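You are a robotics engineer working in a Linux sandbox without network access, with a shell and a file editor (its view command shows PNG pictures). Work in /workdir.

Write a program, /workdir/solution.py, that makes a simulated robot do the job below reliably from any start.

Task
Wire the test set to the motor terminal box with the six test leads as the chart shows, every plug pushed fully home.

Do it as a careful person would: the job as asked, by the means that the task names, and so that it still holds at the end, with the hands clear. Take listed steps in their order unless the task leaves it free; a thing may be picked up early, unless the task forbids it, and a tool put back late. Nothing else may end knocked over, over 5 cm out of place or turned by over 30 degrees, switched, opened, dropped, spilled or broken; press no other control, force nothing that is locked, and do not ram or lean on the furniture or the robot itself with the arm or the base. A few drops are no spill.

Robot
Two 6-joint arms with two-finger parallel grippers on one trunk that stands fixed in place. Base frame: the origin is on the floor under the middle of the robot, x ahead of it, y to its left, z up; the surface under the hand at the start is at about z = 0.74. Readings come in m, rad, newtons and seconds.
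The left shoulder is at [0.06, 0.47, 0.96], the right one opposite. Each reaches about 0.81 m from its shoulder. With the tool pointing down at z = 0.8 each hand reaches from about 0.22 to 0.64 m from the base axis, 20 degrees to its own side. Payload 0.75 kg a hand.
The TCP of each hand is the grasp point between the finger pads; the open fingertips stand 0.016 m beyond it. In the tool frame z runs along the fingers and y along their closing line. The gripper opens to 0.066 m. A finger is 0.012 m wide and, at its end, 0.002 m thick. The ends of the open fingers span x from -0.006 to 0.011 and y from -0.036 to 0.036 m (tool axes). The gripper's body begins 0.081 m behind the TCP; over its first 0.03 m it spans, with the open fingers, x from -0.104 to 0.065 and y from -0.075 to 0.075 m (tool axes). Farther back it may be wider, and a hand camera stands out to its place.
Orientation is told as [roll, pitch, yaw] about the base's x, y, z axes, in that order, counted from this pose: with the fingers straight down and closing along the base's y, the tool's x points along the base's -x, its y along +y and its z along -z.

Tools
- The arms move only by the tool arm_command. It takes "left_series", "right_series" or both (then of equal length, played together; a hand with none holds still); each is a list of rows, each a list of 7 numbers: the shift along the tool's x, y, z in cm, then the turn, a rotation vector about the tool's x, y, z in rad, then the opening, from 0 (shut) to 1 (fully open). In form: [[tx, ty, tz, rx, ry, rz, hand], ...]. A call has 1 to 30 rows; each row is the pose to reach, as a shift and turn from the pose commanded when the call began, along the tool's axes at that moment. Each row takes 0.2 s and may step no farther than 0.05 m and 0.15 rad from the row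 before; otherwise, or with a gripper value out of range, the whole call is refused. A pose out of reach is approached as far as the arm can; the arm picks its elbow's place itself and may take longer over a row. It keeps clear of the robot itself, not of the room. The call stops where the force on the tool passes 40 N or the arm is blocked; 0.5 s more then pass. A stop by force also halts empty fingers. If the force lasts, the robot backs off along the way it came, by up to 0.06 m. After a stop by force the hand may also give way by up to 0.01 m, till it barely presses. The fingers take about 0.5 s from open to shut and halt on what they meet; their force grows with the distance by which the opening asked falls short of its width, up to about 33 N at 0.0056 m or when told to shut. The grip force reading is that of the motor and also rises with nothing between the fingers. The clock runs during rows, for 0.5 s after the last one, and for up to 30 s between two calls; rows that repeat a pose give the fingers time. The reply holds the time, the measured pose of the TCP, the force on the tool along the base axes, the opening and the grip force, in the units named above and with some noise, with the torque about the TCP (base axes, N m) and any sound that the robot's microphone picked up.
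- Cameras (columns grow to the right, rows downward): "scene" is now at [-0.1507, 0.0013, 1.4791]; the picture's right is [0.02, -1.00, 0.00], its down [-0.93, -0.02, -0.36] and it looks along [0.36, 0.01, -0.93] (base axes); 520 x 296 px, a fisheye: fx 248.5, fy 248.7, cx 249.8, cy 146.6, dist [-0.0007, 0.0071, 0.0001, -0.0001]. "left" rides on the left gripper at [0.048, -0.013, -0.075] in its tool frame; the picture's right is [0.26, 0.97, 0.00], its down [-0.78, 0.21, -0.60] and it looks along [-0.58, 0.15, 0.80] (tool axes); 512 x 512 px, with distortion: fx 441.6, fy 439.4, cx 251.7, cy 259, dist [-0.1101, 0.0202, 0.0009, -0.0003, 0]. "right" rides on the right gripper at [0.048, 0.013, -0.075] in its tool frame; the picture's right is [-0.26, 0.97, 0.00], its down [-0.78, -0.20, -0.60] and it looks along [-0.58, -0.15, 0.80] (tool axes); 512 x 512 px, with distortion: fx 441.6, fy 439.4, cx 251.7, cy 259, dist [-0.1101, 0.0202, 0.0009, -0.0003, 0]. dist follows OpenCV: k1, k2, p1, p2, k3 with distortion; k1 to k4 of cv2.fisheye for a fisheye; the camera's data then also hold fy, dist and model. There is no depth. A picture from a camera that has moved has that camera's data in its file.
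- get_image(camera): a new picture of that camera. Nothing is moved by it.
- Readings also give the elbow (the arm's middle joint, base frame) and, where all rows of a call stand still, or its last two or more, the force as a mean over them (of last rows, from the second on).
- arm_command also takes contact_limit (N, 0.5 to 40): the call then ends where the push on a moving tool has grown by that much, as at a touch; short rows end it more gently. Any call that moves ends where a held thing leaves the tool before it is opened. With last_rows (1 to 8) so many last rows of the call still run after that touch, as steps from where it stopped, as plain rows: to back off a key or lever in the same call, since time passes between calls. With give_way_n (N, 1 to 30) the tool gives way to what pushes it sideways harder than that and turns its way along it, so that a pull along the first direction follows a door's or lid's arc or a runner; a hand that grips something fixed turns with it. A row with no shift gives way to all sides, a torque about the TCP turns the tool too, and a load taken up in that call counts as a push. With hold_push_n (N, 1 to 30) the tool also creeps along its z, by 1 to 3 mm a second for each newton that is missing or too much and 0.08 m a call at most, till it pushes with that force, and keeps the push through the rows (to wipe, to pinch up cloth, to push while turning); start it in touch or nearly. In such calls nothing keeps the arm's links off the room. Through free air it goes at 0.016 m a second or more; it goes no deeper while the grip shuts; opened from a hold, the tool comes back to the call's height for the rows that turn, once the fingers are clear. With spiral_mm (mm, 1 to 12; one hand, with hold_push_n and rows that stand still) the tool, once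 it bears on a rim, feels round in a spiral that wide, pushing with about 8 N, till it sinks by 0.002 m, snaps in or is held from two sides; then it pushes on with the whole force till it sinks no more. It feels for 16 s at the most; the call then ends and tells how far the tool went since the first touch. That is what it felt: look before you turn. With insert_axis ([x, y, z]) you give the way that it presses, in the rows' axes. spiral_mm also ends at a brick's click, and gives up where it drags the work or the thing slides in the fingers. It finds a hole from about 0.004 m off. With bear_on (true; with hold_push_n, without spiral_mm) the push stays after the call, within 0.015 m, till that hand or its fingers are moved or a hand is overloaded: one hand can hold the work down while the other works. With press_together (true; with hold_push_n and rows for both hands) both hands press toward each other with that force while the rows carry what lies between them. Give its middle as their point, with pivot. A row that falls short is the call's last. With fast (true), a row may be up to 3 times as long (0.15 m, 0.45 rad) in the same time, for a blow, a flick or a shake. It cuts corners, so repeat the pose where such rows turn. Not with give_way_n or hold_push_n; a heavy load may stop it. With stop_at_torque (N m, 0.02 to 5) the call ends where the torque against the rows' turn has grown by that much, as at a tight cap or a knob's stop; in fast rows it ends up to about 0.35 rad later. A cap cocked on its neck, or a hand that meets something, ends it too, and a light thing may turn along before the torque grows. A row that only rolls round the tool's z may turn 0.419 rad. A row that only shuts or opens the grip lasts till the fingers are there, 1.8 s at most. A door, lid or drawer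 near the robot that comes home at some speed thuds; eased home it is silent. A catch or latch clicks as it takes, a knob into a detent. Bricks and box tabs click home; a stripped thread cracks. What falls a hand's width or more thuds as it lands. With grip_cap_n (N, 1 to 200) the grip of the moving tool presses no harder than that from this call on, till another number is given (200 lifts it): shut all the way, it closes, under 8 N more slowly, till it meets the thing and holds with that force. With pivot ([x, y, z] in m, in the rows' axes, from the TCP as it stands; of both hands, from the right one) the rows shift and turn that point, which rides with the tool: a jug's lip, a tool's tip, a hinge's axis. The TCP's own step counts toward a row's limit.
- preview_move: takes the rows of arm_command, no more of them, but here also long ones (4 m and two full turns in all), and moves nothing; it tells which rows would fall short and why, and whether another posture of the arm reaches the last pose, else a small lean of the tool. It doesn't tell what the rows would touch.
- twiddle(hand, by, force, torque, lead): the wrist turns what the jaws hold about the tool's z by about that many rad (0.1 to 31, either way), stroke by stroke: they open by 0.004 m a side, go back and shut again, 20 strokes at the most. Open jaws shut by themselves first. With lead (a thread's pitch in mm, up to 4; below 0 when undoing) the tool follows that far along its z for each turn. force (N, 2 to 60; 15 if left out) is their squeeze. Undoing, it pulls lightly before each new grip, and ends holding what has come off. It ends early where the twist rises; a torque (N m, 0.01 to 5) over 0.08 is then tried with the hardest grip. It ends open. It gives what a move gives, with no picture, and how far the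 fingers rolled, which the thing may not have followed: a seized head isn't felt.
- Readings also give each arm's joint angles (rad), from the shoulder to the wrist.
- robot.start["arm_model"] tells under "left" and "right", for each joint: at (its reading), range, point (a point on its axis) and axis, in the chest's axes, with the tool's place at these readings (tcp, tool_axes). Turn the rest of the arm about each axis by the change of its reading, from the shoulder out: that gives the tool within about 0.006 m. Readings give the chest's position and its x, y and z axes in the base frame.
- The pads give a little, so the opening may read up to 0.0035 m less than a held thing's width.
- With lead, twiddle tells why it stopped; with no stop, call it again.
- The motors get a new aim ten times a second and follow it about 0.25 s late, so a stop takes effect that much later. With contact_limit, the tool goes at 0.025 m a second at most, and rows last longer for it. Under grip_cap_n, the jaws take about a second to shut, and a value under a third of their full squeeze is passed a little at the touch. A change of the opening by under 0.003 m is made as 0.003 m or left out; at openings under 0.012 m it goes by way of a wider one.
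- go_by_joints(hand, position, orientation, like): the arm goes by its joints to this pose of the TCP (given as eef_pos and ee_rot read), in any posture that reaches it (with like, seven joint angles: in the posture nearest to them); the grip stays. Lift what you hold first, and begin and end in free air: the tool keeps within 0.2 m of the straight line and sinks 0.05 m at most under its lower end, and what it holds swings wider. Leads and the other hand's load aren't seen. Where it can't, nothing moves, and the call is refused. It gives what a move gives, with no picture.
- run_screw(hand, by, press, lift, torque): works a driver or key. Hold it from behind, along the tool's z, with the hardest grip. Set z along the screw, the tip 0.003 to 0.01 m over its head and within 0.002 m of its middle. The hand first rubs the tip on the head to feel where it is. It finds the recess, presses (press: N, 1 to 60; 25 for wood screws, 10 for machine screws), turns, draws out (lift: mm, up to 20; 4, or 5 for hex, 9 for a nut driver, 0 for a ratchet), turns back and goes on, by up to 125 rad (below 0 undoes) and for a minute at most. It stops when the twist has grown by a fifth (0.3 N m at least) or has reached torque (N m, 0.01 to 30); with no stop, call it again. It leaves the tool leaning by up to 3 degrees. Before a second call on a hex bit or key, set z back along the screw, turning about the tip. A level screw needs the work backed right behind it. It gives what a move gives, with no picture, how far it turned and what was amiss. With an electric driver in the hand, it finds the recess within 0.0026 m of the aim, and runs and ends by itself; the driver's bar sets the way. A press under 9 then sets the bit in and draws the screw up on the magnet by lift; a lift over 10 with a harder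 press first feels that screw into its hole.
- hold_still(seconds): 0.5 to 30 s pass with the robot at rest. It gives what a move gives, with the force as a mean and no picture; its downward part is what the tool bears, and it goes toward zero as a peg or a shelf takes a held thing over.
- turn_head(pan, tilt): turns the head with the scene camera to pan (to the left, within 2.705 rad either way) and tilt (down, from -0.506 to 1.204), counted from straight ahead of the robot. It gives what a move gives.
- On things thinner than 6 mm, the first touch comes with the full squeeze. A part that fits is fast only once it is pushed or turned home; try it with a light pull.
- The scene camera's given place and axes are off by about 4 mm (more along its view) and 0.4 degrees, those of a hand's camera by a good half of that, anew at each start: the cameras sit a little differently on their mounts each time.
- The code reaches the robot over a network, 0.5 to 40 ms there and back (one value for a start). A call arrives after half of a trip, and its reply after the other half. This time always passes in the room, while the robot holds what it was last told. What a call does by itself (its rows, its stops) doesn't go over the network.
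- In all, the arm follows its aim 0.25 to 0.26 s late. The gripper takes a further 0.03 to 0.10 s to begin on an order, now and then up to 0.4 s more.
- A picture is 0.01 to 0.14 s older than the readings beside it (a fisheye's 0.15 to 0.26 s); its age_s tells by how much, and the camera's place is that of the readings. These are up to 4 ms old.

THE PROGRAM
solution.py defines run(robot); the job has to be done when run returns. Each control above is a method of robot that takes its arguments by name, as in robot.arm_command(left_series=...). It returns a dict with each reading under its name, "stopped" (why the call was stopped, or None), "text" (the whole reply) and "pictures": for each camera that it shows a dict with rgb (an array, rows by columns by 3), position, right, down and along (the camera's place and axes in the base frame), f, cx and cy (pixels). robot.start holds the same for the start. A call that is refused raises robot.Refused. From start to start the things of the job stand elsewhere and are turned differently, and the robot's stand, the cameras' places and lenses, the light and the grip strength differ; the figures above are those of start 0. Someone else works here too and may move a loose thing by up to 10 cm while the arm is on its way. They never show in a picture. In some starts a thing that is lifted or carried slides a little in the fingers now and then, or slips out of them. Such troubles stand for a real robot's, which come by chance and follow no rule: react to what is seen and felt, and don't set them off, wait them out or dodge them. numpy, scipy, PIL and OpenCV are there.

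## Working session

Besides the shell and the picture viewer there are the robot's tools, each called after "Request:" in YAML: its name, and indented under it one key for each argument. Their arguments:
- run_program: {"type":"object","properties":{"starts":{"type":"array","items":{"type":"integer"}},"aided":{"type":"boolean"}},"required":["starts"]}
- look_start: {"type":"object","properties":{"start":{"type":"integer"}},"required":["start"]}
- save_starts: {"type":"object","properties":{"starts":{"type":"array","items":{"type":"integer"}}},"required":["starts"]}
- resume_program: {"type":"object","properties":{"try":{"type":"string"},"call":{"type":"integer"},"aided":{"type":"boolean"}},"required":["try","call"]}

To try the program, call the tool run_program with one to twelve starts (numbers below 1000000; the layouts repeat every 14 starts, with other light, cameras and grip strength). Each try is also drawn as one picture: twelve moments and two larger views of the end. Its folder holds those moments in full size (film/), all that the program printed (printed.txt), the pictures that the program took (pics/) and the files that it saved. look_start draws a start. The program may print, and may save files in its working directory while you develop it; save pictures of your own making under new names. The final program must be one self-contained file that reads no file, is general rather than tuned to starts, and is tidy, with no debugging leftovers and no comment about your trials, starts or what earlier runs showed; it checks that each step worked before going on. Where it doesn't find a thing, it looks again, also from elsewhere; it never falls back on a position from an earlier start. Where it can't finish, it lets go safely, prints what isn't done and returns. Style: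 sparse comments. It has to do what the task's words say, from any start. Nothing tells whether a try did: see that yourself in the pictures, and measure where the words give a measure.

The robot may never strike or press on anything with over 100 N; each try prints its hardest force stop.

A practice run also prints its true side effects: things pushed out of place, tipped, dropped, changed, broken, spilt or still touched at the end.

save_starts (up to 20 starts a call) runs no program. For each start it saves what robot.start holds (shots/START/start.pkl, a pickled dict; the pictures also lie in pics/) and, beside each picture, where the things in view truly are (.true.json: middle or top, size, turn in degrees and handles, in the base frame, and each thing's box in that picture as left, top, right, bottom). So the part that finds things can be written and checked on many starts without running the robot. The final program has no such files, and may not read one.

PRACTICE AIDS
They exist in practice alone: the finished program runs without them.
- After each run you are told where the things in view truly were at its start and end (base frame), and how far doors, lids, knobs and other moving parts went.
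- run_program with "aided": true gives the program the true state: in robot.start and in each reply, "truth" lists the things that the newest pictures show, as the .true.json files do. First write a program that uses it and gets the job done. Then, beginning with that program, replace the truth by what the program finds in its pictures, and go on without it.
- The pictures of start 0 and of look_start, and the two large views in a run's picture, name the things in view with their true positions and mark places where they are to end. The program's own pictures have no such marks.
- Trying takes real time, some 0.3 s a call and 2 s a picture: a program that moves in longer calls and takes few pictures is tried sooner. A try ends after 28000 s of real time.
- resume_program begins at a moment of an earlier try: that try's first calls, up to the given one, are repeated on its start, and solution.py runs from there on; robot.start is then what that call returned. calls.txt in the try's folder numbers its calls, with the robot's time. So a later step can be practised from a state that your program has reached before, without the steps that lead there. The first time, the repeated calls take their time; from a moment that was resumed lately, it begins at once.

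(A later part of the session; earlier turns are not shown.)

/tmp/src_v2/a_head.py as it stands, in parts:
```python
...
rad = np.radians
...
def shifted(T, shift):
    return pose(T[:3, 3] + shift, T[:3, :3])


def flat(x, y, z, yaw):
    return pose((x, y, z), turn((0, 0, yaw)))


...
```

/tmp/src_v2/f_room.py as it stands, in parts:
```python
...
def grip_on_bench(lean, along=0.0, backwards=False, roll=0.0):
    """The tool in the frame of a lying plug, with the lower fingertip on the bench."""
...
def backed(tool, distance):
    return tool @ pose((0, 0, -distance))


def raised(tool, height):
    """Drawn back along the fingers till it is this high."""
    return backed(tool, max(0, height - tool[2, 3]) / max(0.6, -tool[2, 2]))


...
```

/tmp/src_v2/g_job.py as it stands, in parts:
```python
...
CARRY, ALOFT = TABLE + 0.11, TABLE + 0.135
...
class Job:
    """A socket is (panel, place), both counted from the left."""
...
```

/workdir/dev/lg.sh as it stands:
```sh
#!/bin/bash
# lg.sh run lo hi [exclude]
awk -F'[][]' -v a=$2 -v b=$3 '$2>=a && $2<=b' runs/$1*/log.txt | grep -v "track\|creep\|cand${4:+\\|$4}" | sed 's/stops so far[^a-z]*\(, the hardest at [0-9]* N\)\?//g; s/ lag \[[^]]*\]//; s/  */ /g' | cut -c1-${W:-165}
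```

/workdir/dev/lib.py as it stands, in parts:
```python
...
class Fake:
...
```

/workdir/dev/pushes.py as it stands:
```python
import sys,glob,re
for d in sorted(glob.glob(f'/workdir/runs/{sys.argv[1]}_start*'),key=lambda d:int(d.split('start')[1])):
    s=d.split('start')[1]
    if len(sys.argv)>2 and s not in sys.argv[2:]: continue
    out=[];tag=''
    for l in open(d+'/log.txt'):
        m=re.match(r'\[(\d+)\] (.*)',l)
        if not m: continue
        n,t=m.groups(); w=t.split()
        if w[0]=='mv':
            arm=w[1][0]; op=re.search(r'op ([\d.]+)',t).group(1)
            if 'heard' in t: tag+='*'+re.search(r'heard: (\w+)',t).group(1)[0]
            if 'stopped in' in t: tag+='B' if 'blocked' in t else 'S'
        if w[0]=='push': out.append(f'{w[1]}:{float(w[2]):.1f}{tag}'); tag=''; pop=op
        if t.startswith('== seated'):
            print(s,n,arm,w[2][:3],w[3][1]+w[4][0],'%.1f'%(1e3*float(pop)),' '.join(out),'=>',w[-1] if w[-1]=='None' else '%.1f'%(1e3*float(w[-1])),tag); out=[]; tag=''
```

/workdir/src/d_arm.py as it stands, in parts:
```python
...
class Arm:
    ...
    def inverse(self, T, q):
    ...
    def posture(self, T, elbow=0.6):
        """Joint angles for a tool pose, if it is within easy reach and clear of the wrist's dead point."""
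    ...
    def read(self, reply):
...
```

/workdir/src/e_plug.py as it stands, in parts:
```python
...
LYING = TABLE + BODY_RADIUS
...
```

```bash
cd /workdir && ls runs | tail -12; ls runs/012_start0 | head -20; ls runs/012_start0/film | head -30; cat dev/show.py; cat dev/runlib.py dev/lib.py dev/relearn.py | head -80
```

```text
011_start16
011_start17
011_start18
011_start22
011_start25
012_start0
012_start1
012_start2
012_start3
012_start4
012_start5
013_start0
calls.txt
ev.pkl
film
film.png
log.txt
pics
printed.txt
solution.py
00_0s.png
01_77s.png
02_204s.png
03_400s.png
04_683s.png
05_1048s.png
06_1433s.png
07_2169s.png
08_2532s.png
09_2958s.png
10_3635s.png
11_4040s.png
exec(open('/workdir/dev/runlib.py').read())
import sys
# show.py run n,n,n [cols sc [x0,y0,x1,y1]]
a=sys.argv; R=Run(a[1]); ns=[]
for p in a[2].split(','):
    if '-' in p:
        lo,hi=map(int,p.split('-')); ns+=[n for n in R.files if lo<=n<=hi]
    else: ns.append(min(R.files,key=lambda n:abs(n-int(p)-0.1)))
show(R,ns,int(a[3]) if len(a)>3 else 4,float(a[4]) if len(a)>4 else 0.7,list(map(int,a[5].split(','))) if len(a)>5 else None)
exec(open('/workdir/dev/lib.py').read())
class Run:
    def __init__(s,name):
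        s.dir=glob.glob(f'/workdir/runs/{name}*')[0]; s.ev=pickle.load(open(s.dir+'/ev.pkl','rb'))
        files=[f for f in sorted(glob.glob(s.dir+'/pics/*.png'),key=lambda f:int(os.path.basename(f).split('_')[0])) if 'scene' not in f and not os.path.basename(f).startswith('000')]
        s.vev=[e for e in s.ev if e['kind']=='view']; s.files={e['n']:f for e,f in zip(s.vev,files)}; s.vev={e['n']:e for e in s.vev}
        if len(files)!=len(s.vev): print('mismatch',len(files),len(s.vev))
    def view(s,n):
        e=s.vev[n]; v=View(load(s.files[n])); v.pose=e.get('final',e['pose']); v.mount=e['mount']; v.opening=e['opening']; hide_fingers(v,e['mount'],e['opening']); return v
    def data(s,n,kind): return [e for e in s.ev if e['n']==n and e['kind']==kind]

def show(name,ns,cols=4,sc=0.8,box=None,gamma=0.7):
    R=Run(name) if isinstance(name,str) else name; out=[]
    for n in ns:
        v=R.view(n); im=cv2.resize(255*(v.rgb/255)**gamma,None,fx=sc,fy=sc,interpolation=cv2.INTER_CUBIC if sc>1 else cv2.INTER_AREA)
        for d in R.data(n,'fit')[-1:]: draw(v,d['T'],im,(0,255,0) if d.get('colour')!='green' else (255,0,255),sc)
        im=im[::-1,::-1]
        if box: im=im[int(box[1]*sc):int(box[3]*sc),int(box[0]*sc):int(box[2]*sc)]
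        im=np.ascontiguousarray(im.clip(0,255).astype(np.uint8)); cv2.putText(im,str(n),(5,20),0,0.7,(255,0,255),2); out.append(im)
    save(tile(out,cols))
import glob, json, pickle, os
os.chdir('/workdir')
for _f in sorted(glob.glob('src/*.py'))+['dev/dbg.py']: exec(compile(open(_f).read(),_f,'exec'))
np.set_printoptions(suppress=True,precision=4,linewidth=200)
def load(f):
    d=json.load(open(f[:-4]+'.json')); d['rgb']=cv2.imread(f)[...,::-1].copy(); return d
class Fake:
    def __init__(s,i): s.start=pickle.load(open(f'shots/{i}/start.pkl','rb'))
def save(im,f='dev/v.png'): cv2.imwrite(f,np.clip(im,0,255).astype(np.uint8)[...,::-1])
def tile(ims,cols):
    H=max(i.shape[0] for i in ims);W=max(i.shape[1] for i in ims)
    ims=[np.pad(i,((0,H-i.shape[0]),(0,W-i.shape[1]),(0,0))) for i in ims]
    while len(ims)%cols: ims.append(np.zeros_like(ims[0]))
    return np.vstack([np.hstack(ims[i:i+cols]) for i in range(0,len(ims),cols)])
def draw(v,T,im=None,col=(255,0,255),sc=1):
    im=v.rgb.copy() if im is None else im
    p,n,k=plug_outline(v,T)
    for u in (v.lens(apply(T,p))+0.5)*sc-0.5:
        x,y=u.round().astype(int)
        if 0<=x<im.shape[1] and 0<=y<im.shape[0]: im[y:y+2,x:x+2]=col
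    return im
def crop(v,T,half=60,sc=3,col=(255,0,255)):
    im=cv2.resize(v.rgb,None,fx=sc,fy=sc,interpolation=cv2.INTER_CUBIC); draw(v,T,im,col,sc)
    x,y=(v.lens(T[:3,3])*sc).astype(int); h=half*sc
    return np.pad(im,((h,h),(h,h),(0,0)))[y:y+2*h,x:x+2*h][::-1,::-1]
exec(open('/workdir/dev/runlib.py').read())
import re
def panels_of(R):
    """Re-learn the panels of a run from its pictures."""
    log=open(R.dir+'/log.txt').read()
    x=np.array(re.search(r'panels \[[^\]]*\] \[([^\]]*)\]',log).group(1).split(),float).reshape(2,3)
    ns=[int(n) for n in re.findall(r'\[(\d+)\] learn',log)]
    P=[Panel(flat(a,b,TABLE+SOCKET_HEIGHT,c)) for a,b,c in x]
    for k,name in enumerate(SIDE):
        n=[n for n in ns if R.vev[n]['arm']==name][-1]; v=R.view(n); v.pose=R.vev[n]['pose']
        assert P[k].learn(v)
    return P
def overlay(v,P,T,sc=1.0):
    im=cv2.resize(255*(v.rgb/255)**0.7,None,fx=sc,fy=sc); im[cv2.resize(v.free,im.shape[1::-1])<0.5]*=(0.6,0.6,1)
    for u in v.lens(apply(T,P.marks))*sc:
        x,y=u.round().astype(int)
        if 0<=x<im.shape[1] and 0<=y<im.shape[0]: im[y:y+2,x:x+2]=(255,0,0)
    return im[::-1,::-1]
```

View /workdir/start0/pics/000_scene.png

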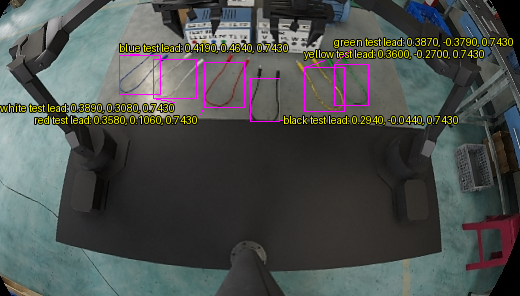

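View /workdir/runs/012_start2/film.png

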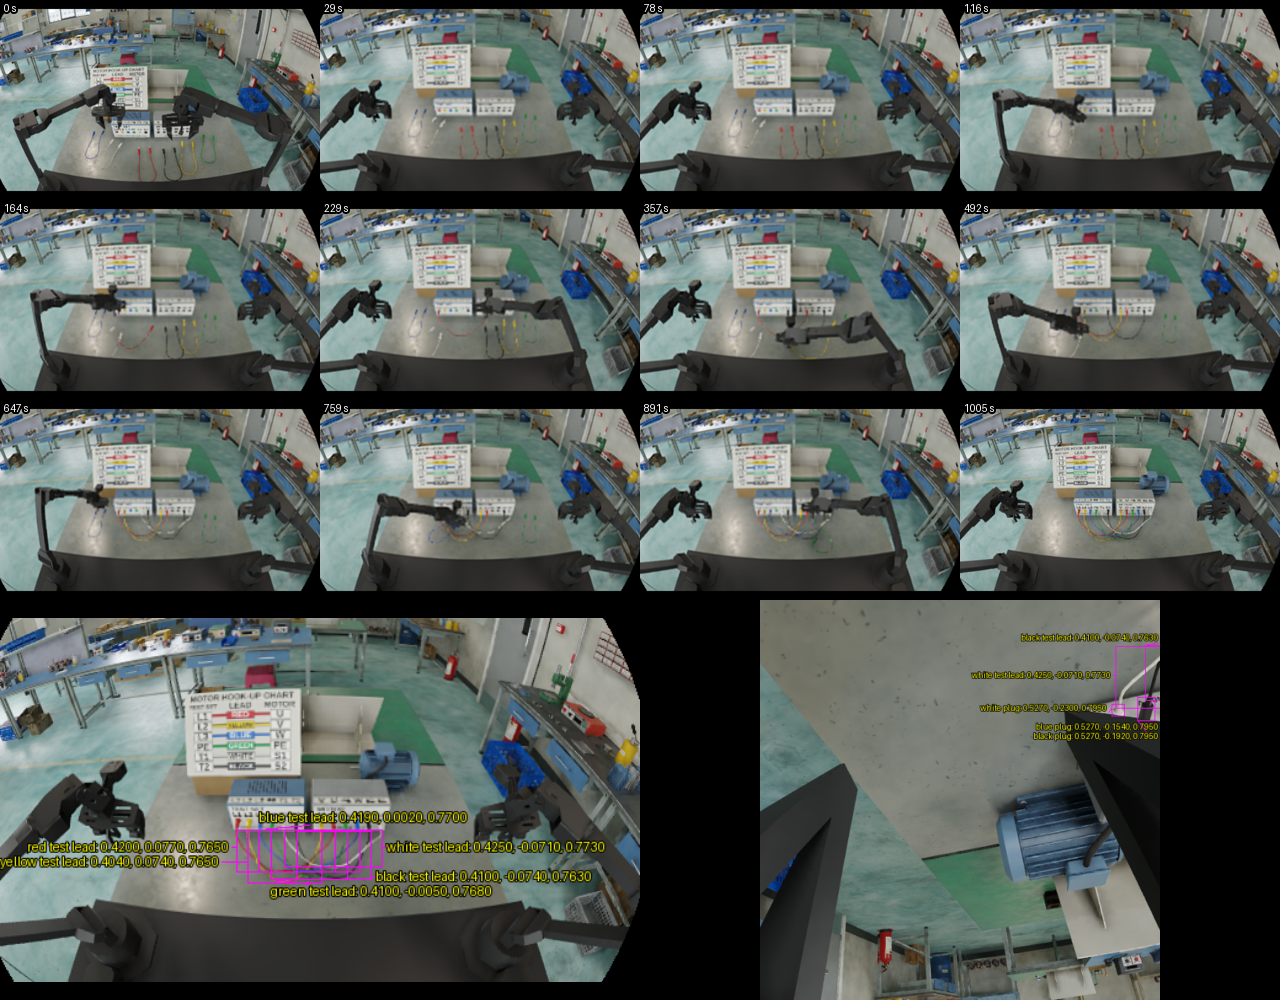

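```bash
cd /workdir && python dev/ov.py 012 2 3 4 5; python dev/pushes.py 012 | cut -c1-170
```

```text
2 : whiL whiL REDl =17.0 redL REDr =17.8 yelR BLAr STOP@239 =17.2 BLAr =17.0 yelR YELr =17.7 YELl =14.8 =15.0 =16.4 whiL WHIl =17.6 WHIr <517 panel is hidden> WHIr =17.8 bluL bluL BLUl =17.5 bluL BLUr =17.3 greR GREr =18.0 GREl STOP@838 =14.0 =17.2 c17.2 c16.4/16.4/16.4 c17.2 c17. c16.6/16.3/16.9 c17.1 c17.8 c17.4 c17.4 c17.2 c17.6 c17.1 HOME12

3 : blaR REDl =17.2 redL REDr =17.4 yelR BLAr STOP@224 =11.3 STOP@240 =16.4 BLAr =17.4 whiL WHIl <316 white plug cannot be taken that way> WHIl <327 white plug cannot be taken that way> WHIl <344 white plug cannot be taken that way> WHIl <355 white plug is not where it was> WHIl <366 white plug cannot be taken that way> WHIl =16.5 WHIr =14.3 =16.6 yelR YELr =16.9 YELl <701 yellow plug did not find its socket> YELl <719 yellow plug sits askew in fingers> YELl =16.4 bluL BLUl STOP@830 =17.0 bluL BLUr =17.3 greR GREr =17.0 GREr <986 panel is hidden> GREl STOP@1045 =17.6 c17.2 c16.5/16.5/16.6 c17.2 c17.3 c16./16.1/16.7 =17.2 c16.5/16.4/16.2 c16.1/16./16.2 =17.3 c17.3 c17.3 c17.2 c17.2 c14.8/14.8/14.7 =18.7 HOME9 c17.2 c16.5/16.5/16.6 c17.1 c17.3 c14.9/17.3/17. c16.3/15.9/16.2 =17.3 c17.3 c17.3 c17.4 c17.4 c17.4 c16.9 HOME11 c17.1 c16.6/16.5/16.5 c17.2 c17.3 c14.8/16.6/17. c17.6 c17.3 c17.4 c17.4 c17.3 c17.2 c16.9 HOME12

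4 : BLAl =16.2 =17.1 BLAr =16.8 yelR YELr =17.3 YELl =17.2 REDl =17.3 REDl =16.8 greR GREr =16.9 GREl =17.9 whiL WHIl =16.8 whiL <532 white plug is not where it was> whiL WHIr =16.6 bluL BLUl =17.3 BLUl STOP@676 <677 fingers did not close on blue plug alone> BLUl STOP@712 =12.1 STOP@726 =17.5 c17.1 c17.2 c17.2 c17.2 c16.3/16.5/16.5 c17.3 c17.4 c17.4 c17.7 c17.8 c17.2 c16.8 HOME12

5 : whiL blaR REDl =17.2 REDr =17.3 yelR yelR BLAr <241 fingers did not get down beside black plug> BLAr <273 fingers did not get down beside black plug> BLAr <305 fingers did not get down beside black plug> BLAr <335 fingers did not get down beside black plug> BLAr <365 fingers did not close on black plug alone> BLAr =16.5 BLAr =17.4 yelR whiL WHIl =14.4 STOP@554 =15.7 STOP@568 =16.0 WHIr <588 fingers did not close on white plug alone> WHIr <602 fingers did not close on white plug alone> WHIr <619 white plug is no longer seen in fingers> WHIr =5.8 =15.1 =16.6 YELr =16.6 yelR YELl STOP@829 =17.6 bluL BLUl =17.3 bluL BLUr =17.9 greR GREr =17.7 GREr STOP@1061 =16.1 STOP@1075 =17.6 c17.2 c17.2 c17.1 c17.3 c17.1 c17.1 c17. c17.2 c17.5 c17.3 c17.2 c16.8 HOME12

0 135 l bla 05 11.7 7:9.4 13:10.4 18:11.9 22:15.5*s 25:16.2 28:16.2S => 16.4 
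0 180 r bla 14 11.7 7:10.1 13:13.0 18:16.3*s 22:17.2 25:17.2 => 17.5 
0 266 l red 00 11.7 7:8.0 13:11.0 18:12.3 22:16.5*s 25:16.6 => 17.2 
0 329 r red 11 11.7 7:10.2 13:12.7 18:17.2*s 22:17.2 => 17.4 
0 392 l yel 01 11.7 7:9.1 13:14.6 18:16.2*s 22:16.2 => 17.0 
0 733 l whi 04 12.1 7:6.4SSB 13:10.2 18:12.1 22:13.1 25:13.4 28:13.8B => 14.0 
0 749 l whi 04 12.1 7:14.2 13:18.3*s 18:18.3 22:18.3 25:18.4 28:18.4B => 16.9 
0 792 r whi 15 11.7 7:14.8 13:18.2 18:18.5 22:18.4 => None 
0 876 r gre 12 11.7 7:9.9 13:13.2 18:17.3*s 22:17.3 => 17.9 
0 948 l gre 03 12.1 7:7.0 13:8.9 18:10.6 22:13.5 25:15.0*s 28:15.1 31:15.4 34:15.5B => 17.2 
0 1038 l blu 02 11.7 7:7.4 13:10.1 18:11.0 22:12.4 25:14.3 28:16.2*s 31:16.3 => 16.5 
0 1105 r blu 13 12.1 7:4.9 13:9.1 18:10.5 22:13.4 25:15.8*s 28:15.9 => 17.6 
0 2496 r whi 15 12.1 7:5.4 13:8.6 18:11.2 22:15.3*s 25:15.1 28:15.2 31:15.2 34:15.1S => 18.4 
1 129 l red 00 11.8 7:7.6 13:11.4 18:15.8*s 22:16.4 25:16.5 => 17.2 
1 195 r red 11 11.8 7:5.9*t 13:10.8 18:12.7 22:16.4*s 25:17.2 28:17.1 => 17.2 
1 261 l bla 05 11.8 7:6.3 13:10.7 18:12.0 22:13.4 25:17.1*s 28:17.2B => 16.4 
1 304 r bla 14 11.8 7:6.8 13:11.7 18:13.9 22:17.8*s 25:17.8 => 17.9 
1 409 l whi 04 11.8 7:5.7S 13:7.9 18:8.0 22:8.4S => 8.0 
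1 425 l whi 04 11.8 7:9.7 13:11.8 18:16.4*s 22:16.4 25:16.5 28:16.8S => 16.8 
1 600 r yel 10 11.8 7:7.3SS*t*t 13:10.1 18:12.0 22:13.9 25:16.7*s 28:16.7B => 17.3 
1 809 l yel 01 13.9 7:4.0 13:4.2 18:4.3 22:5.1 25:6.6 28:18.6 31:18.8 => 15.2 
1 825 l yel 01 13.9 7:15.0 13:17.4*s 18:17.4 22:17.4 25:17.4 28:17.4 => 17.4 
1 890 l blu 02 11.8 7:7.1 13:10.4 18:11.8 22:15.6*s 25:16.4 28:16.5 => 17.2 
1 951 r blu 13 12.4 7:10.0 13:13.3 18:16.8*s 22:17.1 => 18.5 
1 1014 r gre 12 11.8 7:11.8 13:16.2 18:18.0*s 22:17.9 => 17.9 
1 1072 l gre 03 11.8 7:5.0 13:9.5 18:10.9 22:11.8 25:14.5*s 28:15.7 31:15.7 34:15.7B => 17.7 
2 122 l red 00 11.8 7:8.3 13:11.6 18:12.9 22:16.9*s 25:16.9 => 17.0 
2 185 r red 11 11.8 7:5.9 13:10.4 18:12.1 22:14.7 25:16.8*s 28:16.9 => 17.8 
2 243 r bla 05 11.8 7:9.3 13:11.5 18:14.8 22:16.9*s 25:17.1B => 17.2 
2 284 r bla 14 11.8 7:8.9 13:11.8 18:14.7 22:16.9*s 25:16.9 => 17.0 
2 345 r yel 10 11.8 7:10.7 13:16.5*s 18:16.8 22:16.8 => 17.7 
2 395 l yel 01 11.8 7:5.8 13:9.5 18:10.8 22:11.1 25:12.1 28:12.4 31:13.6 34:16.1 => 14.8 
2 415 l yel 01 11.8 7:14.8 13:14.9 18:15.0 22:15.2 25:15.3 28:15.4 31:15.8 34:16.4 => 15.0 
2 435 l yel 01 12.0 7:15.3 13:15.3 18:15.4 22:15.5 25:16.8*s 28:17.0 31:17.4 34:19.1 => 16.4 
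2 497 l whi 04 11.8 7:7.0 13:10.7 18:12.5 22:16.2*s 25:16.6 => 17.6 
2 563 r whi 15 11.8 7:6.7 13:10.9 18:15.0*s 22:16.2 25:16.4 => 17.8 
2 656 l blu 02 11.8 7:8.5 13:12.0 18:15.7*s 22:16.9 25:16.9 => 17.5 
2 723 r blu 13 11.8 7:8.7 13:8.9 18:9.4 22:17.0*s 25:16.9 => 17.3 
2 786 r gre 12 11.8 7:6.5 13:11.5 18:15.1 22:17.3*s 25:17.3 => 18.0 
2 842 l gre 03 11.8 7:5.6 13:10.5 18:12.2 22:13.0 25:13.8 28:15.7 31:18.7 34:19.8B => 14.0 
2 858 l gre 03 11.8 7:13.9 13:14.0 18:14.6 22:15.9 25:17.0*s 28:17.4 => 17.2 
3 105 l red 00 11.8 7:6.1 13:10.7 18:12.5 22:15.9*s 25:16.8 28:16.8 => 17.2 
3 166 r red 11 11.8 7:10.7 13:12.9 18:16.8*s 22:16.7 => 17.4 
3 228 r bla 05 11.8 7:4.8 13:5.7 18:6.2 22:6.3 25:6.4B => 11.3 
3 244 r bla 05 11.8 7:15.3 13:16.9 18:18.6 22:20.6 25:21.6 28:22.5*sB => 16.4 
3 281 r bla 14 11.8 7:9.6 13:13.9 18:17.1*s 22:17.2 => 17.4 
3 414 l whi 04 11.9 7:9.9 13:11.9 18:15.8*s 22:15.8 => 16.5 
3 463 r whi 15 13.3 7:7.4 13:12.0 18:13.2 22:14.0 25:14.2 28:14.8 31:14.9 34:14.9 => 14.3 
3 479 r whi 15 12.9 7:15.2 13:15.2 18:15.4 22:15.9 25:16.8 28:17.3 => 16.6 
3 546 r yel 10 11.8 7:8.3 13:12.1 18:14.1 22:16.3 25:17.3 28:17.7*s => 16.9 
3 763 l yel 01 11.9 7:8.0 13:12.5 18:16.4*s 22:16.4 => 16.4 
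3 834 l blu 02 11.8 7:6.4 13:10.2 18:10.6 22:11.3 25:12.7 28:16.5*s 31:16.6B => 17.0 
3 904 r blu 13 12.0 7:7.5 13:10.9 18:12.0 22:14.4 25:16.5*s 28:16.6 => 17.3 
3 967 r gre 12 11.8 7:9.5 13:12.4 18:16.3*s 22:17.1 25:17.0 => 17.0 
3 1049 l gre 03 12.5 7:4.3 13:8.6 18:11.3 22:13.5 25:15.3*s 28:15.4B => 17.6 
3 1087 l whi 04 11.9 7:16.2 13:16.3 18:16.4 22:16.4 => 17.2 
3 1121 r yel 10 11.8 7:16.4 13:17.6 18:17.6 22:17.5 => 17.3 
3 1157 r whi 15 12.9 7:16.0 13:16.4 18:16.9*s 22:17.5 25:17.7 => 18.7 
3 1205 r bla 05 12.0 7:16.5 13:17.7 18:17.8 22:17.8 => 17.3 
4 86 l bla 05 11.8 7:6.1 13:10.0 18:11.4 22:12.8 25:16.5*s 28:16.5 => 16.2 
4 102 l bla 05 11.8 7:15.9 13:15.9 18:15.9 22:15.9 25:15.9 28:16.0 => 17.1 
4 144 r bla 14 11.8 7:9.0 13:12.0 18:16.6*s 22:16.6 => 16.8 
4 212 r yel 10 11.8 7:9.2 13:12.4 18:16.6*s 22:16.6 => 17.3 
4 254 l yel 01 11.8 7:8.3 13:12.3 18:16.9*s 22:17.0 => 17.2 
4 296 l red 11 11.8 7:8.0 13:11.8 18:15.6*s 22:17.1 25:17.2 => 17.3 
4 340 l red 00 11.8 7:7.4 13:10.6 18:12.4 22:16.2*s 25:16.8 28:16.8 => 16.8 
4 405 r gre 12 11.8 7:8.0 13:12.2 18:16.4*s 22:17.0 25:17.0 => 16.9 
4 449 l gre 03 11.8 7:5.7 13:10.2 18:12.2 22:15.9*s 25:16.4 => 17.9 
4 510 l whi 04 11.8 7:7.2 13:13.1 18:17.7*s 22:17.7 => 16.8 
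4 597 r whi 15 11.8 7:6.9 13:11.3 18:15.9*s 22:15.9 => 16.6 
4 664 l blu 02 11.8 7:6.8 13:10.9 18:13.3 22:16.3*s 25:17.4 28:17.4 => 17.3 
4 716 l blu 13 12.5 7:7.9S 13:10.8 18:11.0 22:12.0B => 12.1 
4 730 l blu 13 12.5 7:14.4 13:18.8*s 18:19.5 22:19.5 25:19.5B => 17.5 
5 125 l red 00 11.9 7:8.9 13:12.5 18:16.5*s 22:16.5 => 17.2 
5 169 r red 11 11.9 7:7.9 13:11.2 18:12.9 22:16.8*s 25:16.9 => 17.3 
5 406 r bla 05 11.9 7:9.7*t 13:12.2 18:15.5*s 22:17.0 25:17.0 => 16.5 
5 446 r bla 14 12.1 7:8.6 13:11.7 18:16.3*s 22:16.8 => 17.4 
5 544 l whi 04 13.9 7:8.3 13:12.4 18:13.8 22:17.9*s 25:17.9 => 14.4 
5 558 l whi 04 13.9 7:14.6 13:14.6 18:14.6 22:14.7 25:14.7B => 15.7 
5 572 l whi 04 13.9 7:15.3 13:15.4 18:15.4 22:15.4 25:15.5B => 16.0 
5 673 r whi 15 12.6 7:8.9 13:10.5 18:10.6 22:11.0 25:12.7 28:14.3 31:16.0 34:18.4 => 5.8 
5 689 r whi 15 11.7 7:10.3 13:12.0 18:14.8 22:17.8*s 25:17.8 28:18.0 => 15.1 
5 709 r whi 15 0.0 7:15.8 13:15.7 18:15.8 22:15.8 25:16.0 28:17.6 31:18.3 34:24.8S => 16.6 
5 754 r yel 10 11.9 7:5.8 13:10.0 18:11.7 22:13.1 25:16.9*s 28:16.9 => 16.6 
5 833 l yel 01 11.9 7:5.3 13:6.2 18:7.8 22:14.4*s 25:14.4 28:14.5 31:14.5 34:14.6S => 17.6 
5 896 l blu 02 11.9 7:8.0 13:11.8 18:16.7*s 22:16.7 => 17.3 
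5 964 r blu 13 11.9 7:8.0 13:11.0 18:12.4 22:15.1 25:15.2*s 28:16.3 31:16.6 => 17.9 
5 1025 r gre 12 11.9 7:10.1 13:12.8 18:16.6*s 22:17.1 => 17.7 
5 1065 r gre 03 11.9 7:8.7 13:12.3 18:14.5 22:17.6*sB => 16.1 
5 1079 r gre 03 11.9 7:17.5 13:17.5 18:17.6 22:17.6 25:17.6B => 17.6 
```

```bash
cd /workdir && dev/lg.sh 012_start0 280 296 | head -30; dev/lg.sh 012_start0 394 400 | head -12;  dev/lg.sh 012_start1 602 607 | head; cat dev/t27.py
```

```text
[280] mv left [357.6 37.6 803.4] q [1.02, 0.61, 1.62, -0.24, 0.57, 0.41] F [ 5. -7.4 -3.9] op 0.0117 
[281] held [ 0.9 0.1 -0.6 1.8 12.6 -1.7] [1. 0.9 1. ] [0.7 1. 1. ]
[282] mv left [308.3 -20.1 782.7] q [1.23, 0.77, 1.4, -0.49, 0.78, 1.18] F [-3.4 8. 1.9] op 0.0117 
[284] mv left [307.8 -22. 760.5] q [1.23, 0.82, 1.39, -0.51, 0.73, 1.19] F [-4.3 9.2 6.8] op 0.0117 
[285] mv left [307.5 -23.5 760.5] q [1.23, 0.83, 1.38, -0.51, 0.73, 1.19] F [-4. 8.3 5.1] op 0.0238 
[286] mv left [291.5 -14.4 808.2] q [1.25, 0.69, 1.46, -0.49, 0.8, 1.19] F [ 4.1 -8.9 -3.6] op 0.0238 
[287] mv left [266.8 -1.4 876.3] q [1.29, 0.52, 1.52, -0.46, 0.92, 1.17] F [ 1.8 -7.1 -3.8] op 0.0238 
[288] mv left [253.4 -25.3 887.8] q [1.22, 0.71, 1.07, -0.07, 1.37, 0.96] F [-4.1 9.9 -0.2] op 0.0655 
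[289] plugs red [([314.0, -25.0], -75, 0.94)]
[289] == direct red right [ 0.3136 -0.0247] -75 (1, 1)
[290] mv left [279.8 321.7 980.5] q [0.79, -0.42, 2.27, -0.34, 1.07, 0.92] F [ 2.8 -4.1 0.9] op 0.0655 
[291] mv left [ 251.9 401.5 1054.5] q [0.52, -0.72, 2.21, -0.22, 1.36, 0.54] F [-0.9 -1. -3.7] op 0.0655 
[291] !! setback no clear way to [ 0.31 -0.01 0.79]
[292] mv right [262.5 -21.1 890.8] q [1.16, 0.54, 1.35, -0.03, 1.23, 0.89] F [-3. -8.2 -0.7] op 0.0655 
[293] plugs red [([314.0, -23.0], -75, 0.95)]
[293] == direct red right [ 0.3136 -0.0227] -75 (1, 1)
[294] mv right [312.8 -8.8 791.1] q [1.16, 1.01, 0.86, -0.21, 1.52, 2.49] F [ 3.8 9.4 -1.1] op 0.0238 
[295] refit [1. 0.8 1. ] [1. 1. 1.]
[295] hover [310.2 -25.9 744.6] -77.33 0.004699
[296] mv right [307.7 -18.7 768.3] q [1.15, 0.99, 0.96, -0.21, 1.43, 2.54] F [ 5.8 13.5 -4. ] op 0.0238 
[394] mv left [475. 200. 872.5] q [0.72, 0.39, 1.78, -0.62, 0.65, 1.1] F [ 5.9 -5.2 -3.5] op 0.0238 
[395] mv left [277.6 321.4 980.9] q [0.81, -0.44, 2.3, -0.34, 1.07, 0.92] F [ 3.5 -2.8 1.1] op 0.0655 
[396] mv left [ 248.5 398.2 1053.2] q [0.55, -0.74, 2.23, -0.23, 1.36, 0.56] F [-0.6 -1.2 -3.2] op 0.0655 
[397] mv right [ 438.3 -237.1 892.2] q [0.57, 0.39, 1.6, -0.03, 1.14, 0.31] F [-6.1 -4.2 -0.4] op 0.0659 
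[398] plugs yellow [([475.0, -185.0], -74, 0.8)]
[398] == direct yellow right [ 0.4751 -0.1853] -74 (1, 0)
[398] !! setback no clear way to [ 0.47 -0.15 0.79]
[399] mv right [ 418.2 -180.4 889.2] q [0.7, 0.45, 1.52, -0.04, 1.17, 0.44] F [-7. -5.4 -0.2] op 0.0659 
[400] plugs yellow [([475.0, -185.0], -75, 0.85)]
[602] mv right [476.3 -42.1 872.6] q [0.91, 0.72, 1.19, -0.45, 0.94, 1.17] F [ 7. 8.7 -2.8] op 0.0238 
[603] mv right [234.3 43.3 885.8] q [1.23, 0.73, 1.03, 0.05, 1.37, 0.99] F [ -4.1 -10.1 -0.2] op 0.0657 
[604] plugs yellow [([295.0, 41.0], 98, 0.95)]
[604] == direct yellow left [0.2945 0.0412] 98 (0, 1)
[605] mv right [ 281.6 -320.7 980.2] q [0.77, -0.49, 2.4, -0.22, 0.99, 0.89] F [2.5 3.6 0.8] op 0.0657 
[606] mv right [ 249.2 -402.6 1047.1] q [0.5, -0.8, 2.36, -0.1, 1.28, 0.52] F [-0.9 0.7 -3.5] op 0.0657 
[606] !! setback no clear way to [0.3 0.02 0.79]
[607] mv left [233.5 36.5 879.8] q [1.2, 0.52, 1.43, -0.02, 1.24, 0.89] F [-2.4 7.5 -0.5] op 0.0658 
exec(open('/workdir/dev/relearn.py').read())
import time,sys
from multiprocessing import Pool
def one(s):
    R=Run(f'012_start{s}'); log=open(R.dir+'/log.txt').read(); P=panels_of(R); B=[p.pose for p in P]
    seqs=[]
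    for m in re.finditer(r'\[(\d+)\] (== (?:direct|lay) (\w+) \w+ \[ *(\S+) +(\S+) *\] (\S+)|refit)',log):
        n=int(m.group(1))
        if m.group(3): seqs.append((m.group(3),flat(float(m.group(4)),float(m.group(5)),LYING,rad(float(m.group(6)))),[]))
        elif n not in seqs[-1][2] and n<1150 and not(s==0 and 420<n<460): seqs[-1][2].append(n)
    out=[]
    for c,g,ns in seqs:
        new=[];old=[];rates=[]; t=time.time()
        for n in ns:
            v=R.view(n); old.append((v.pose@R.data(n,'fit')[-1]['T'])[:3,3]); T=refit_lying(v,B,c,g); rates.append(float([l for l in _LOG if 'refit' in l][-1].split()[-1]))
            if T is not None: g=T; new.append(T[:3,3])
            else: new.append(np.full(3,np.nan))
        if ns: out.append((s,ns,c,np.array(old)*1e3,np.array(new)*1e3,rates,(time.time()-t)/len(ns)))
    return out
with Pool(2) as p: r=sum(p.map(one,range(6)),[])
sp=lambda X:np.linalg.norm(np.ptp(X,axis=0))
for k,nm in((3,'old'),(4,'new')):
    a=np.array([sp(x[k]) for x in r if len(x[1])>1]); z=np.concatenate([x[k][:,2] for x in r])
    print(nm,'spread',np.nanpercentile(a,[50,75,90,97]).round(1),'nan',np.isnan(z).sum(),'z',np.nanpercentile(z,[0,3,25,50,75,97,100]).round(1))
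print('time',np.mean([x[6] for x in r]),'rates',np.percentile(np.concatenate([x[5] for x in r]),[3,10,25,50]))
for x in r:
    if not sp(x[4])<4.5: print(x[0],x[1],x[2],'old z',x[3][:,2].round(),'new z',x[4][:,2].round(),'x',x[4][:,0].round(),np.round(x[5],2))
```

```bash
cd /workdir && cat > dev/t28.py <<'E'
exec(open('/workdir/dev/lib.py').read())
J=Job(Fake(0)); a=J.arms[1]; print(a.limits.T)
g=grip_on_bench(rad(30))
for p in (flat(0.3136,-0.0247,LYING,rad(-75)),flat(0.475,-0.185,LYING,rad(-74))):
    T=backed(p@g,0.04)
    for X in (p@g,T,raised(T,ALOFT),backed(T,0.04),shifted(T,(0,0,ALOFT-T[2,3]))):
        print(X[:3,3],a.posture(X,0.35), a.inverse(X,a.posture(T,0.35))[0])
E
python dev/t28.py
```

```text
[[-3.0543 -1.8151  0.0349 -3.0543 -1.8326 -3.0543]
 [ 3.0543  1.2217  3.1067  3.0543  2.1991  3.0543]]
numpy/linalg/_linalg.py:2431: RuntimeWarning: invalid value encountered in det
  r = _umath_linalg.det(a, signature=signature)
Traceback (most recent call last):
  File "/workdir/dev/t28.py", line 7, in <module>
    print(X[:3,3],a.posture(X,0.35), a.inverse(X,a.posture(T,0.35))[0])
                                     ~~~~~~~~~^^^^^^^^^^^^^^^^^^^^^
  File "src/d_arm.py", line 43, in inverse
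    miss = gap(now, T)
  File "src/a_head.py", line 69, in gap
    return np.r_[B[:3, 3] - A[:3, 3], turn_of(B[:3, :3] @ A[:3, :3].T)]
                                      ~~~~~~~^^^^^^^^^^^^^^^^^^^^^^^^^
  File "src/a_head.py", line 60, in turn_of
    return Rotation.from_matrix(R[:3, :3]).as_rotvec()
           ~~~~~~~~~~~~~~~~~~~~^^^^^^^^^^^
  File "scipy/spatial/transform/_rotation.pyx", line 1159, in scipy.spatial.transform._rotation.Rotation.from_matrix
numpy.linalg.LinAlgError: SVD did not converge
```

```bash
cd /workdir && cat > dev/t28.py <<'E'
exec(open('/workdir/dev/lib.py').read())
J=Job(Fake(0)); a=J.arms[1]
for lean in (30,24,18):
  g=grip_on_bench(rad(lean))
  for p in (flat(0.3136,-0.0247,LYING,rad(-75)),flat(0.475,-0.185,LYING,rad(-74))):
    T=backed(p@g,0.04); print(lean)
    for X in (p@g,T,raised(T,ALOFT),backed(T,0.04),shifted(T,(0,0,ALOFT-T[2,3]))):
        print(' ',X[:3,3],a.posture(X,0.35), *a.inverse(X,[1.1,1,0.86,-0.2,1.5,2.5]))
E
python dev/t28.py
```

```text
30
  [ 0.3124 -0.0203  0.7577] None [ 1.1778  1.2119  0.6253 -0.3128  1.7255  2.504 ] True
  [ 0.3073 -0.001   0.7924] None [ 1.1979  1.3799  0.1681 -0.3316  2.0063  2.429 ] False
  [0.2949 0.0451 0.875 ] None [ 1.2416  1.2079  0.26   -0.288   2.0991  2.4751] False
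  [0.3021 0.0183 0.827 ] None [ 1.2169  1.2791  0.26   -0.3109  2.0218  2.4552] False
  [ 0.3073 -0.001   0.875 ] None [ 1.1979  1.1629  0.3335 -0.3326  2.0556  2.4156] False
30
  [ 0.4738 -0.1806  0.7577] [ 0.7845  0.9859  1.0905 -0.4631  1.361   2.2418] [ 0.7845  0.9859  1.0905 -0.4631  1.361   2.2418] True
  [ 0.4682 -0.1614  0.7924] [ 0.816   0.9587  1.0175 -0.4462  1.4635  2.223 ] [ 0.816   0.9587  1.0175 -0.4462  1.4635  2.223 ] True
  [ 0.4551 -0.1156  0.875 ] [ 0.8866  0.983   0.6842 -0.4318  1.7724  2.154 ] [ 0.8866  0.983   0.6842 -0.4318  1.7724  2.154 ] True
  [ 0.4627 -0.1422  0.827 ] [ 0.8464  0.9495  0.913  -0.4347  1.5785  2.2004] [ 0.8464  0.9495  0.913  -0.4347  1.5785  2.2004] True
  [ 0.4682 -0.1614  0.875 ] [ 0.816   0.8405  0.9585 -0.4441  1.6235  2.1467] [ 0.816   0.8405  0.9585 -0.4441  1.6235  2.1467] True
24
  [ 0.3127 -0.0215  0.7579] [ 1.1568  1.0967  0.827  -0.2568  1.5522  2.5134] [ 1.1568  1.0967  0.827  -0.2568  1.5522  2.5134] True
  [ 0.3085 -0.0058  0.7944] [ 1.1741  1.1097  0.6739 -0.253   1.6921  2.4941] [ 1.1741  1.1097  0.6739 -0.253   1.6921  2.4941] True
  [0.2992 0.0289 0.875 ] None [ 1.2097  1.1827  0.2678 -0.2537  2.0239  2.45  ] False
  [0.3043 0.0099 0.831 ] None [ 1.1907  1.2033  0.3636 -0.2603  1.9058  2.4541] True
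  [ 0.3085 -0.0058  0.875 ] [ 1.1741  1.0357  0.5495 -0.2642  1.8838  2.4423] [ 1.1741  1.0357  0.5495 -0.2642  1.8838  2.4423] True
24
  [ 0.4741 -0.1818  0.7579] [ 0.7521  0.9335  1.1622 -0.3883  1.2682  2.2017] [ 0.7521  0.9335  1.1622 -0.3883  1.2682  2.2017] True
  [ 0.4696 -0.1662  0.7944] [ 0.7788  0.8929  1.1075 -0.3726  1.3656  2.1878] [ 0.7788  0.8929  1.1075 -0.3726  1.3656  2.1878] True
  [ 0.4597 -0.1317  0.875 ] [ 0.8348  0.8619  0.8854 -0.3526  1.6212  2.1482] [ 0.8348  0.8619  0.8854 -0.3526  1.6212  2.1482] True
  [ 0.4651 -0.1505  0.831 ] [ 0.8047  0.8672  1.0269 -0.3607  1.4734  2.172 ] [ 0.8047  0.8672  1.0269 -0.3607  1.4734  2.172 ] True
  [ 0.4696 -0.1662  0.875 ] [ 0.7788  0.7788  1.0423 -0.3647  1.5329  2.1228] [ 0.7788  0.7788  1.0423 -0.3647  1.5329  2.1228] True
18
  [ 0.3131 -0.0227  0.7578] [ 1.1336  1.0079  0.9817 -0.2027  1.3987  2.5015] [ 1.1336  1.0079  0.9817 -0.2027  1.3987  2.5015] True
  [ 0.3099 -0.0107  0.7959] [ 1.1476  0.9857  0.8907 -0.1966  1.5122  2.4918] [ 1.1476  0.9857  0.8907 -0.1966  1.5122  2.4918] True
  [0.3032 0.0141 0.875 ] [ 1.1752  1.0442  0.508  -0.1964  1.8356  2.4554] [ 1.1752  1.0442  0.508  -0.1964  1.8356  2.4554] True
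  [0.3067 0.0012 0.8339] [ 1.1611  0.9876  0.7564 -0.1935  1.6446  2.4791] [ 1.1611  0.9876  0.7564 -0.1935  1.6447  2.4791] True
  [ 0.3099 -0.0107  0.875 ] [ 1.1476  0.8949  0.7973 -0.1978  1.6929  2.4558] [ 1.1476  0.8949  0.7973 -0.1978  1.6929  2.4558] True
18
  [ 0.4744 -0.183   0.7578] [ 0.7171  0.8883  1.2267 -0.3067  1.1803  2.1473] [ 0.7171  0.8883  1.2267 -0.3067  1.1803  2.1473] True
  [ 0.471  -0.1711  0.7959] [ 0.7381  0.8363  1.1869 -0.2932  1.2735  2.1373] [ 0.7381  0.8363  1.1869 -0.2932  1.2735  2.1373] True
  [ 0.4639 -0.1464  0.875 ] [ 0.7805  0.7731  1.0272 -0.2745  1.4986  2.1129] [ 0.7805  0.7731  1.0272 -0.2745  1.4986  2.1129] True
  [ 0.4676 -0.1592  0.8339] [ 0.7587  0.7974  1.1244 -0.2825  1.376   2.1263] [ 0.7587  0.7974  1.1244 -0.2825  1.376   2.1263] True
  [ 0.471  -0.1711  0.875 ] [ 0.7381  0.7242  1.1179 -0.2822  1.4471  2.0848] [ 0.7381  0.7241  1.1179 -0.2822  1.4471  2.0848] True
```

```bash
cd /workdir && awk -F'[][]' '$2>=768 && $2<=793' runs/012_start0/log.txt | grep "track\|tip\|feel\|push" | cut -c1-130; cat dev/t26.py | head -40
```

```text
[769] track True 552 192 0.5393 83.89 0.3562 [  6.4   8.2  -8.3 -63.4   0.6  -7.7]
[771] track True 574 229 0.4249 65.71 0.9904 [ -4.3  -0.5   4.8 -76.2  13.1  22.8]
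[771] track False 574 201 0.3635 57.35 0.8623 [  0.   -0.4   4.1 -40.6  15.4  17. ]
[773] track False 499 135 0.2812 22.29 1.009 [ 1.9  0.8  3.9 -3.2  3.3  2.7]
[773] track True 499 160 0.334 61.25 1.253 [ -4.6   1.4   7.3 -18.7   2.7  26.3]
[773] tip -0.018 [-16.1   0.1   1.6]
[775] track False 513 157 0.3084 36.61 0.9736 [ 0.6  1.6  6.  -5.1 -0.3  6.4]
[775] track True 513 181 0.3635 64.18 1.229 [ -4.1   1.7   7.2 -28.   12.6  24.9]
[775] tip -0.011 [-10.3   1.8   1.1]
[777] track False 487 137 0.2896 24.95 1.233 [ 1.2  3.  -0.7 -9.  -1.5  2.4]
[777] track True 487 156 0.3326 59.17 1.297 [ -4.8   1.5   8.1 -25.1  10.3  25.9]
[777] tip -0.005 [-5.1 -0.7  0.3]
[779] track False 497 160 0.332 41.76 0.9285 [ 1.7  2.6  1.8 -7.5 -7.2 -1. ]
[779] track True 497 139 0.362 33.02 1.027 [-12.6   5.6   3.  -13.  -12.6  -5.5]
[779] tip -0.001 [-0.3205  0.5704  0.8319]
[781] track False 505 167 0.3568 43.58 0.8686 [ 1.5  3.3  1.1 -9.  -5.9  1. ]
[781] track True 505 141 0.3643 31.51 1.135 [-12.    5.3   4.9 -12.6 -18.9 -10.3]
[781] feel 0 [ 3.8 -1.1  0.3] [-5.5 -3.9  1.6]
[783] track False 452 168 0.401 40.46 0.6543 [  2.5   0.    8.7 -11.4   5.6  -4.9]
[783] track True 452 129 0.3805 45.06 1.194 [-12.1   6.6   5.7 -12.6 -25.4 -22. ]
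[783] push 7 14.81 [-6.3 -3.9  1.4]
[785] track False 439 77 0.186 33.14 1.294 [ 1.8 -1.3  6.9 -3.7 -1.1 -8.3]
[785] track True 439 124 0.3839 35.6 1.035 [-12.6   7.    5.6 -11.4 -19.1 -16.8]
[785] push 13 18.18 [-18.7  -5.4   3.2]
[787] track False 434 68 0.1646 17.11 0.9996 [ -4.3  -1.4   1.6   3.6  -4.4 -11.2]
[787] track True 434 123 0.3856 37.56 1.005 [-12.7   7.5   5.1 -11.8 -19.1 -19.1]
[787] push 18 18.49 [-15.3   0.5   2.1]
[789] track False 432 82 0.2005 29.36 0.4291 [ -4.9  -1.1   4.8  -0.2  -3.3 -11.3]
[789] track True 432 117 0.3679 34.09 1.028 [-12.6   7.4   5.3 -11.9 -17.9 -19.4]
[789] push 22 18.39 [-17.2   1.4   0.1]
[792] track True 518 154 0.3581 53.96 0.904 [ -3.3   8.9   1.3  54.7  -3.6 -12.5]
[792] track False 518 102 0.2161 29.22 1.117 [ -2.7   3.4   4.5  87.2 -43.4  14.1]
exec(open('/workdir/dev/relearn.py').read())
import time,sys
from multiprocessing import Pool
def one(s):
    R=Run(f'012_start{s}'); P=panels_of(R); log=open(R.dir+'/log.txt').read(); rng=np.random.default_rng(s); out=[]
    good=[int(n) for n,sh,cr in re.findall(r'\[(\d+)\] track \w+ \d+ \d+ ([\d.]+) ([\d.]+)',log) if float(sh)>0.7 and float(cr)>60 and int(n)>25]
    for n in rng.choice(good,40,replace=False):
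        v=R.view(n); truth=v.pose.copy(); ahead=apply(truth,(0,0,0.15)); p=min(P,key=lambda p:np.linalg.norm(p.pose[:3,3]-ahead))
        T0=p.track(v,0.004)
        if T0 is None: out.append((-1,0,0,0)); continue
        for lvl,(st,sr) in enumerate(((0.002,0.008),(0.005,0.025))):
            tool=truth@inv(v.mount); v.pose=tool@nudge(np.r_[rng.normal(0,st,3),rng.normal(0,sr,3)])@v.mount
            t=time.time(); T=p.track(v,0.02); dt=time.time()-t
            c=apply(inv(T0),v.rays([[256,256]])[0]*0.15); c[0]=0
            out.append((lvl,T is None,0 if T is None else np.linalg.norm(apply(T,c)-apply(T0,c))*1e3,dt))
    return out
with Pool(2) as p: r=np.array(sum(p.map(one,range(6)),[]),float)
print('untracked',(r[:,0]==-1).sum())
for l in (0,1):
    x=r[r[:,0]==l]; print(l,len(x),'none',x[:,1].sum(),'err>2',(x[:,2]>2).sum(),'>5',(x[:,2]>5).sum(),'time',x[:,3].mean().round(2),x[:,3].max().round(2))
R=Run('012_start0'); P=panels_of(R)
for n in (767,769,771,779):
    v=R.view(n); v.pose=R.vev[n]['pose']; _LOG.clear(); T=P[1].track(v,0.02); print(n,T is not None,max(_LOG,key=lambda l:float(l.split()[4])),len(_LOG))
```

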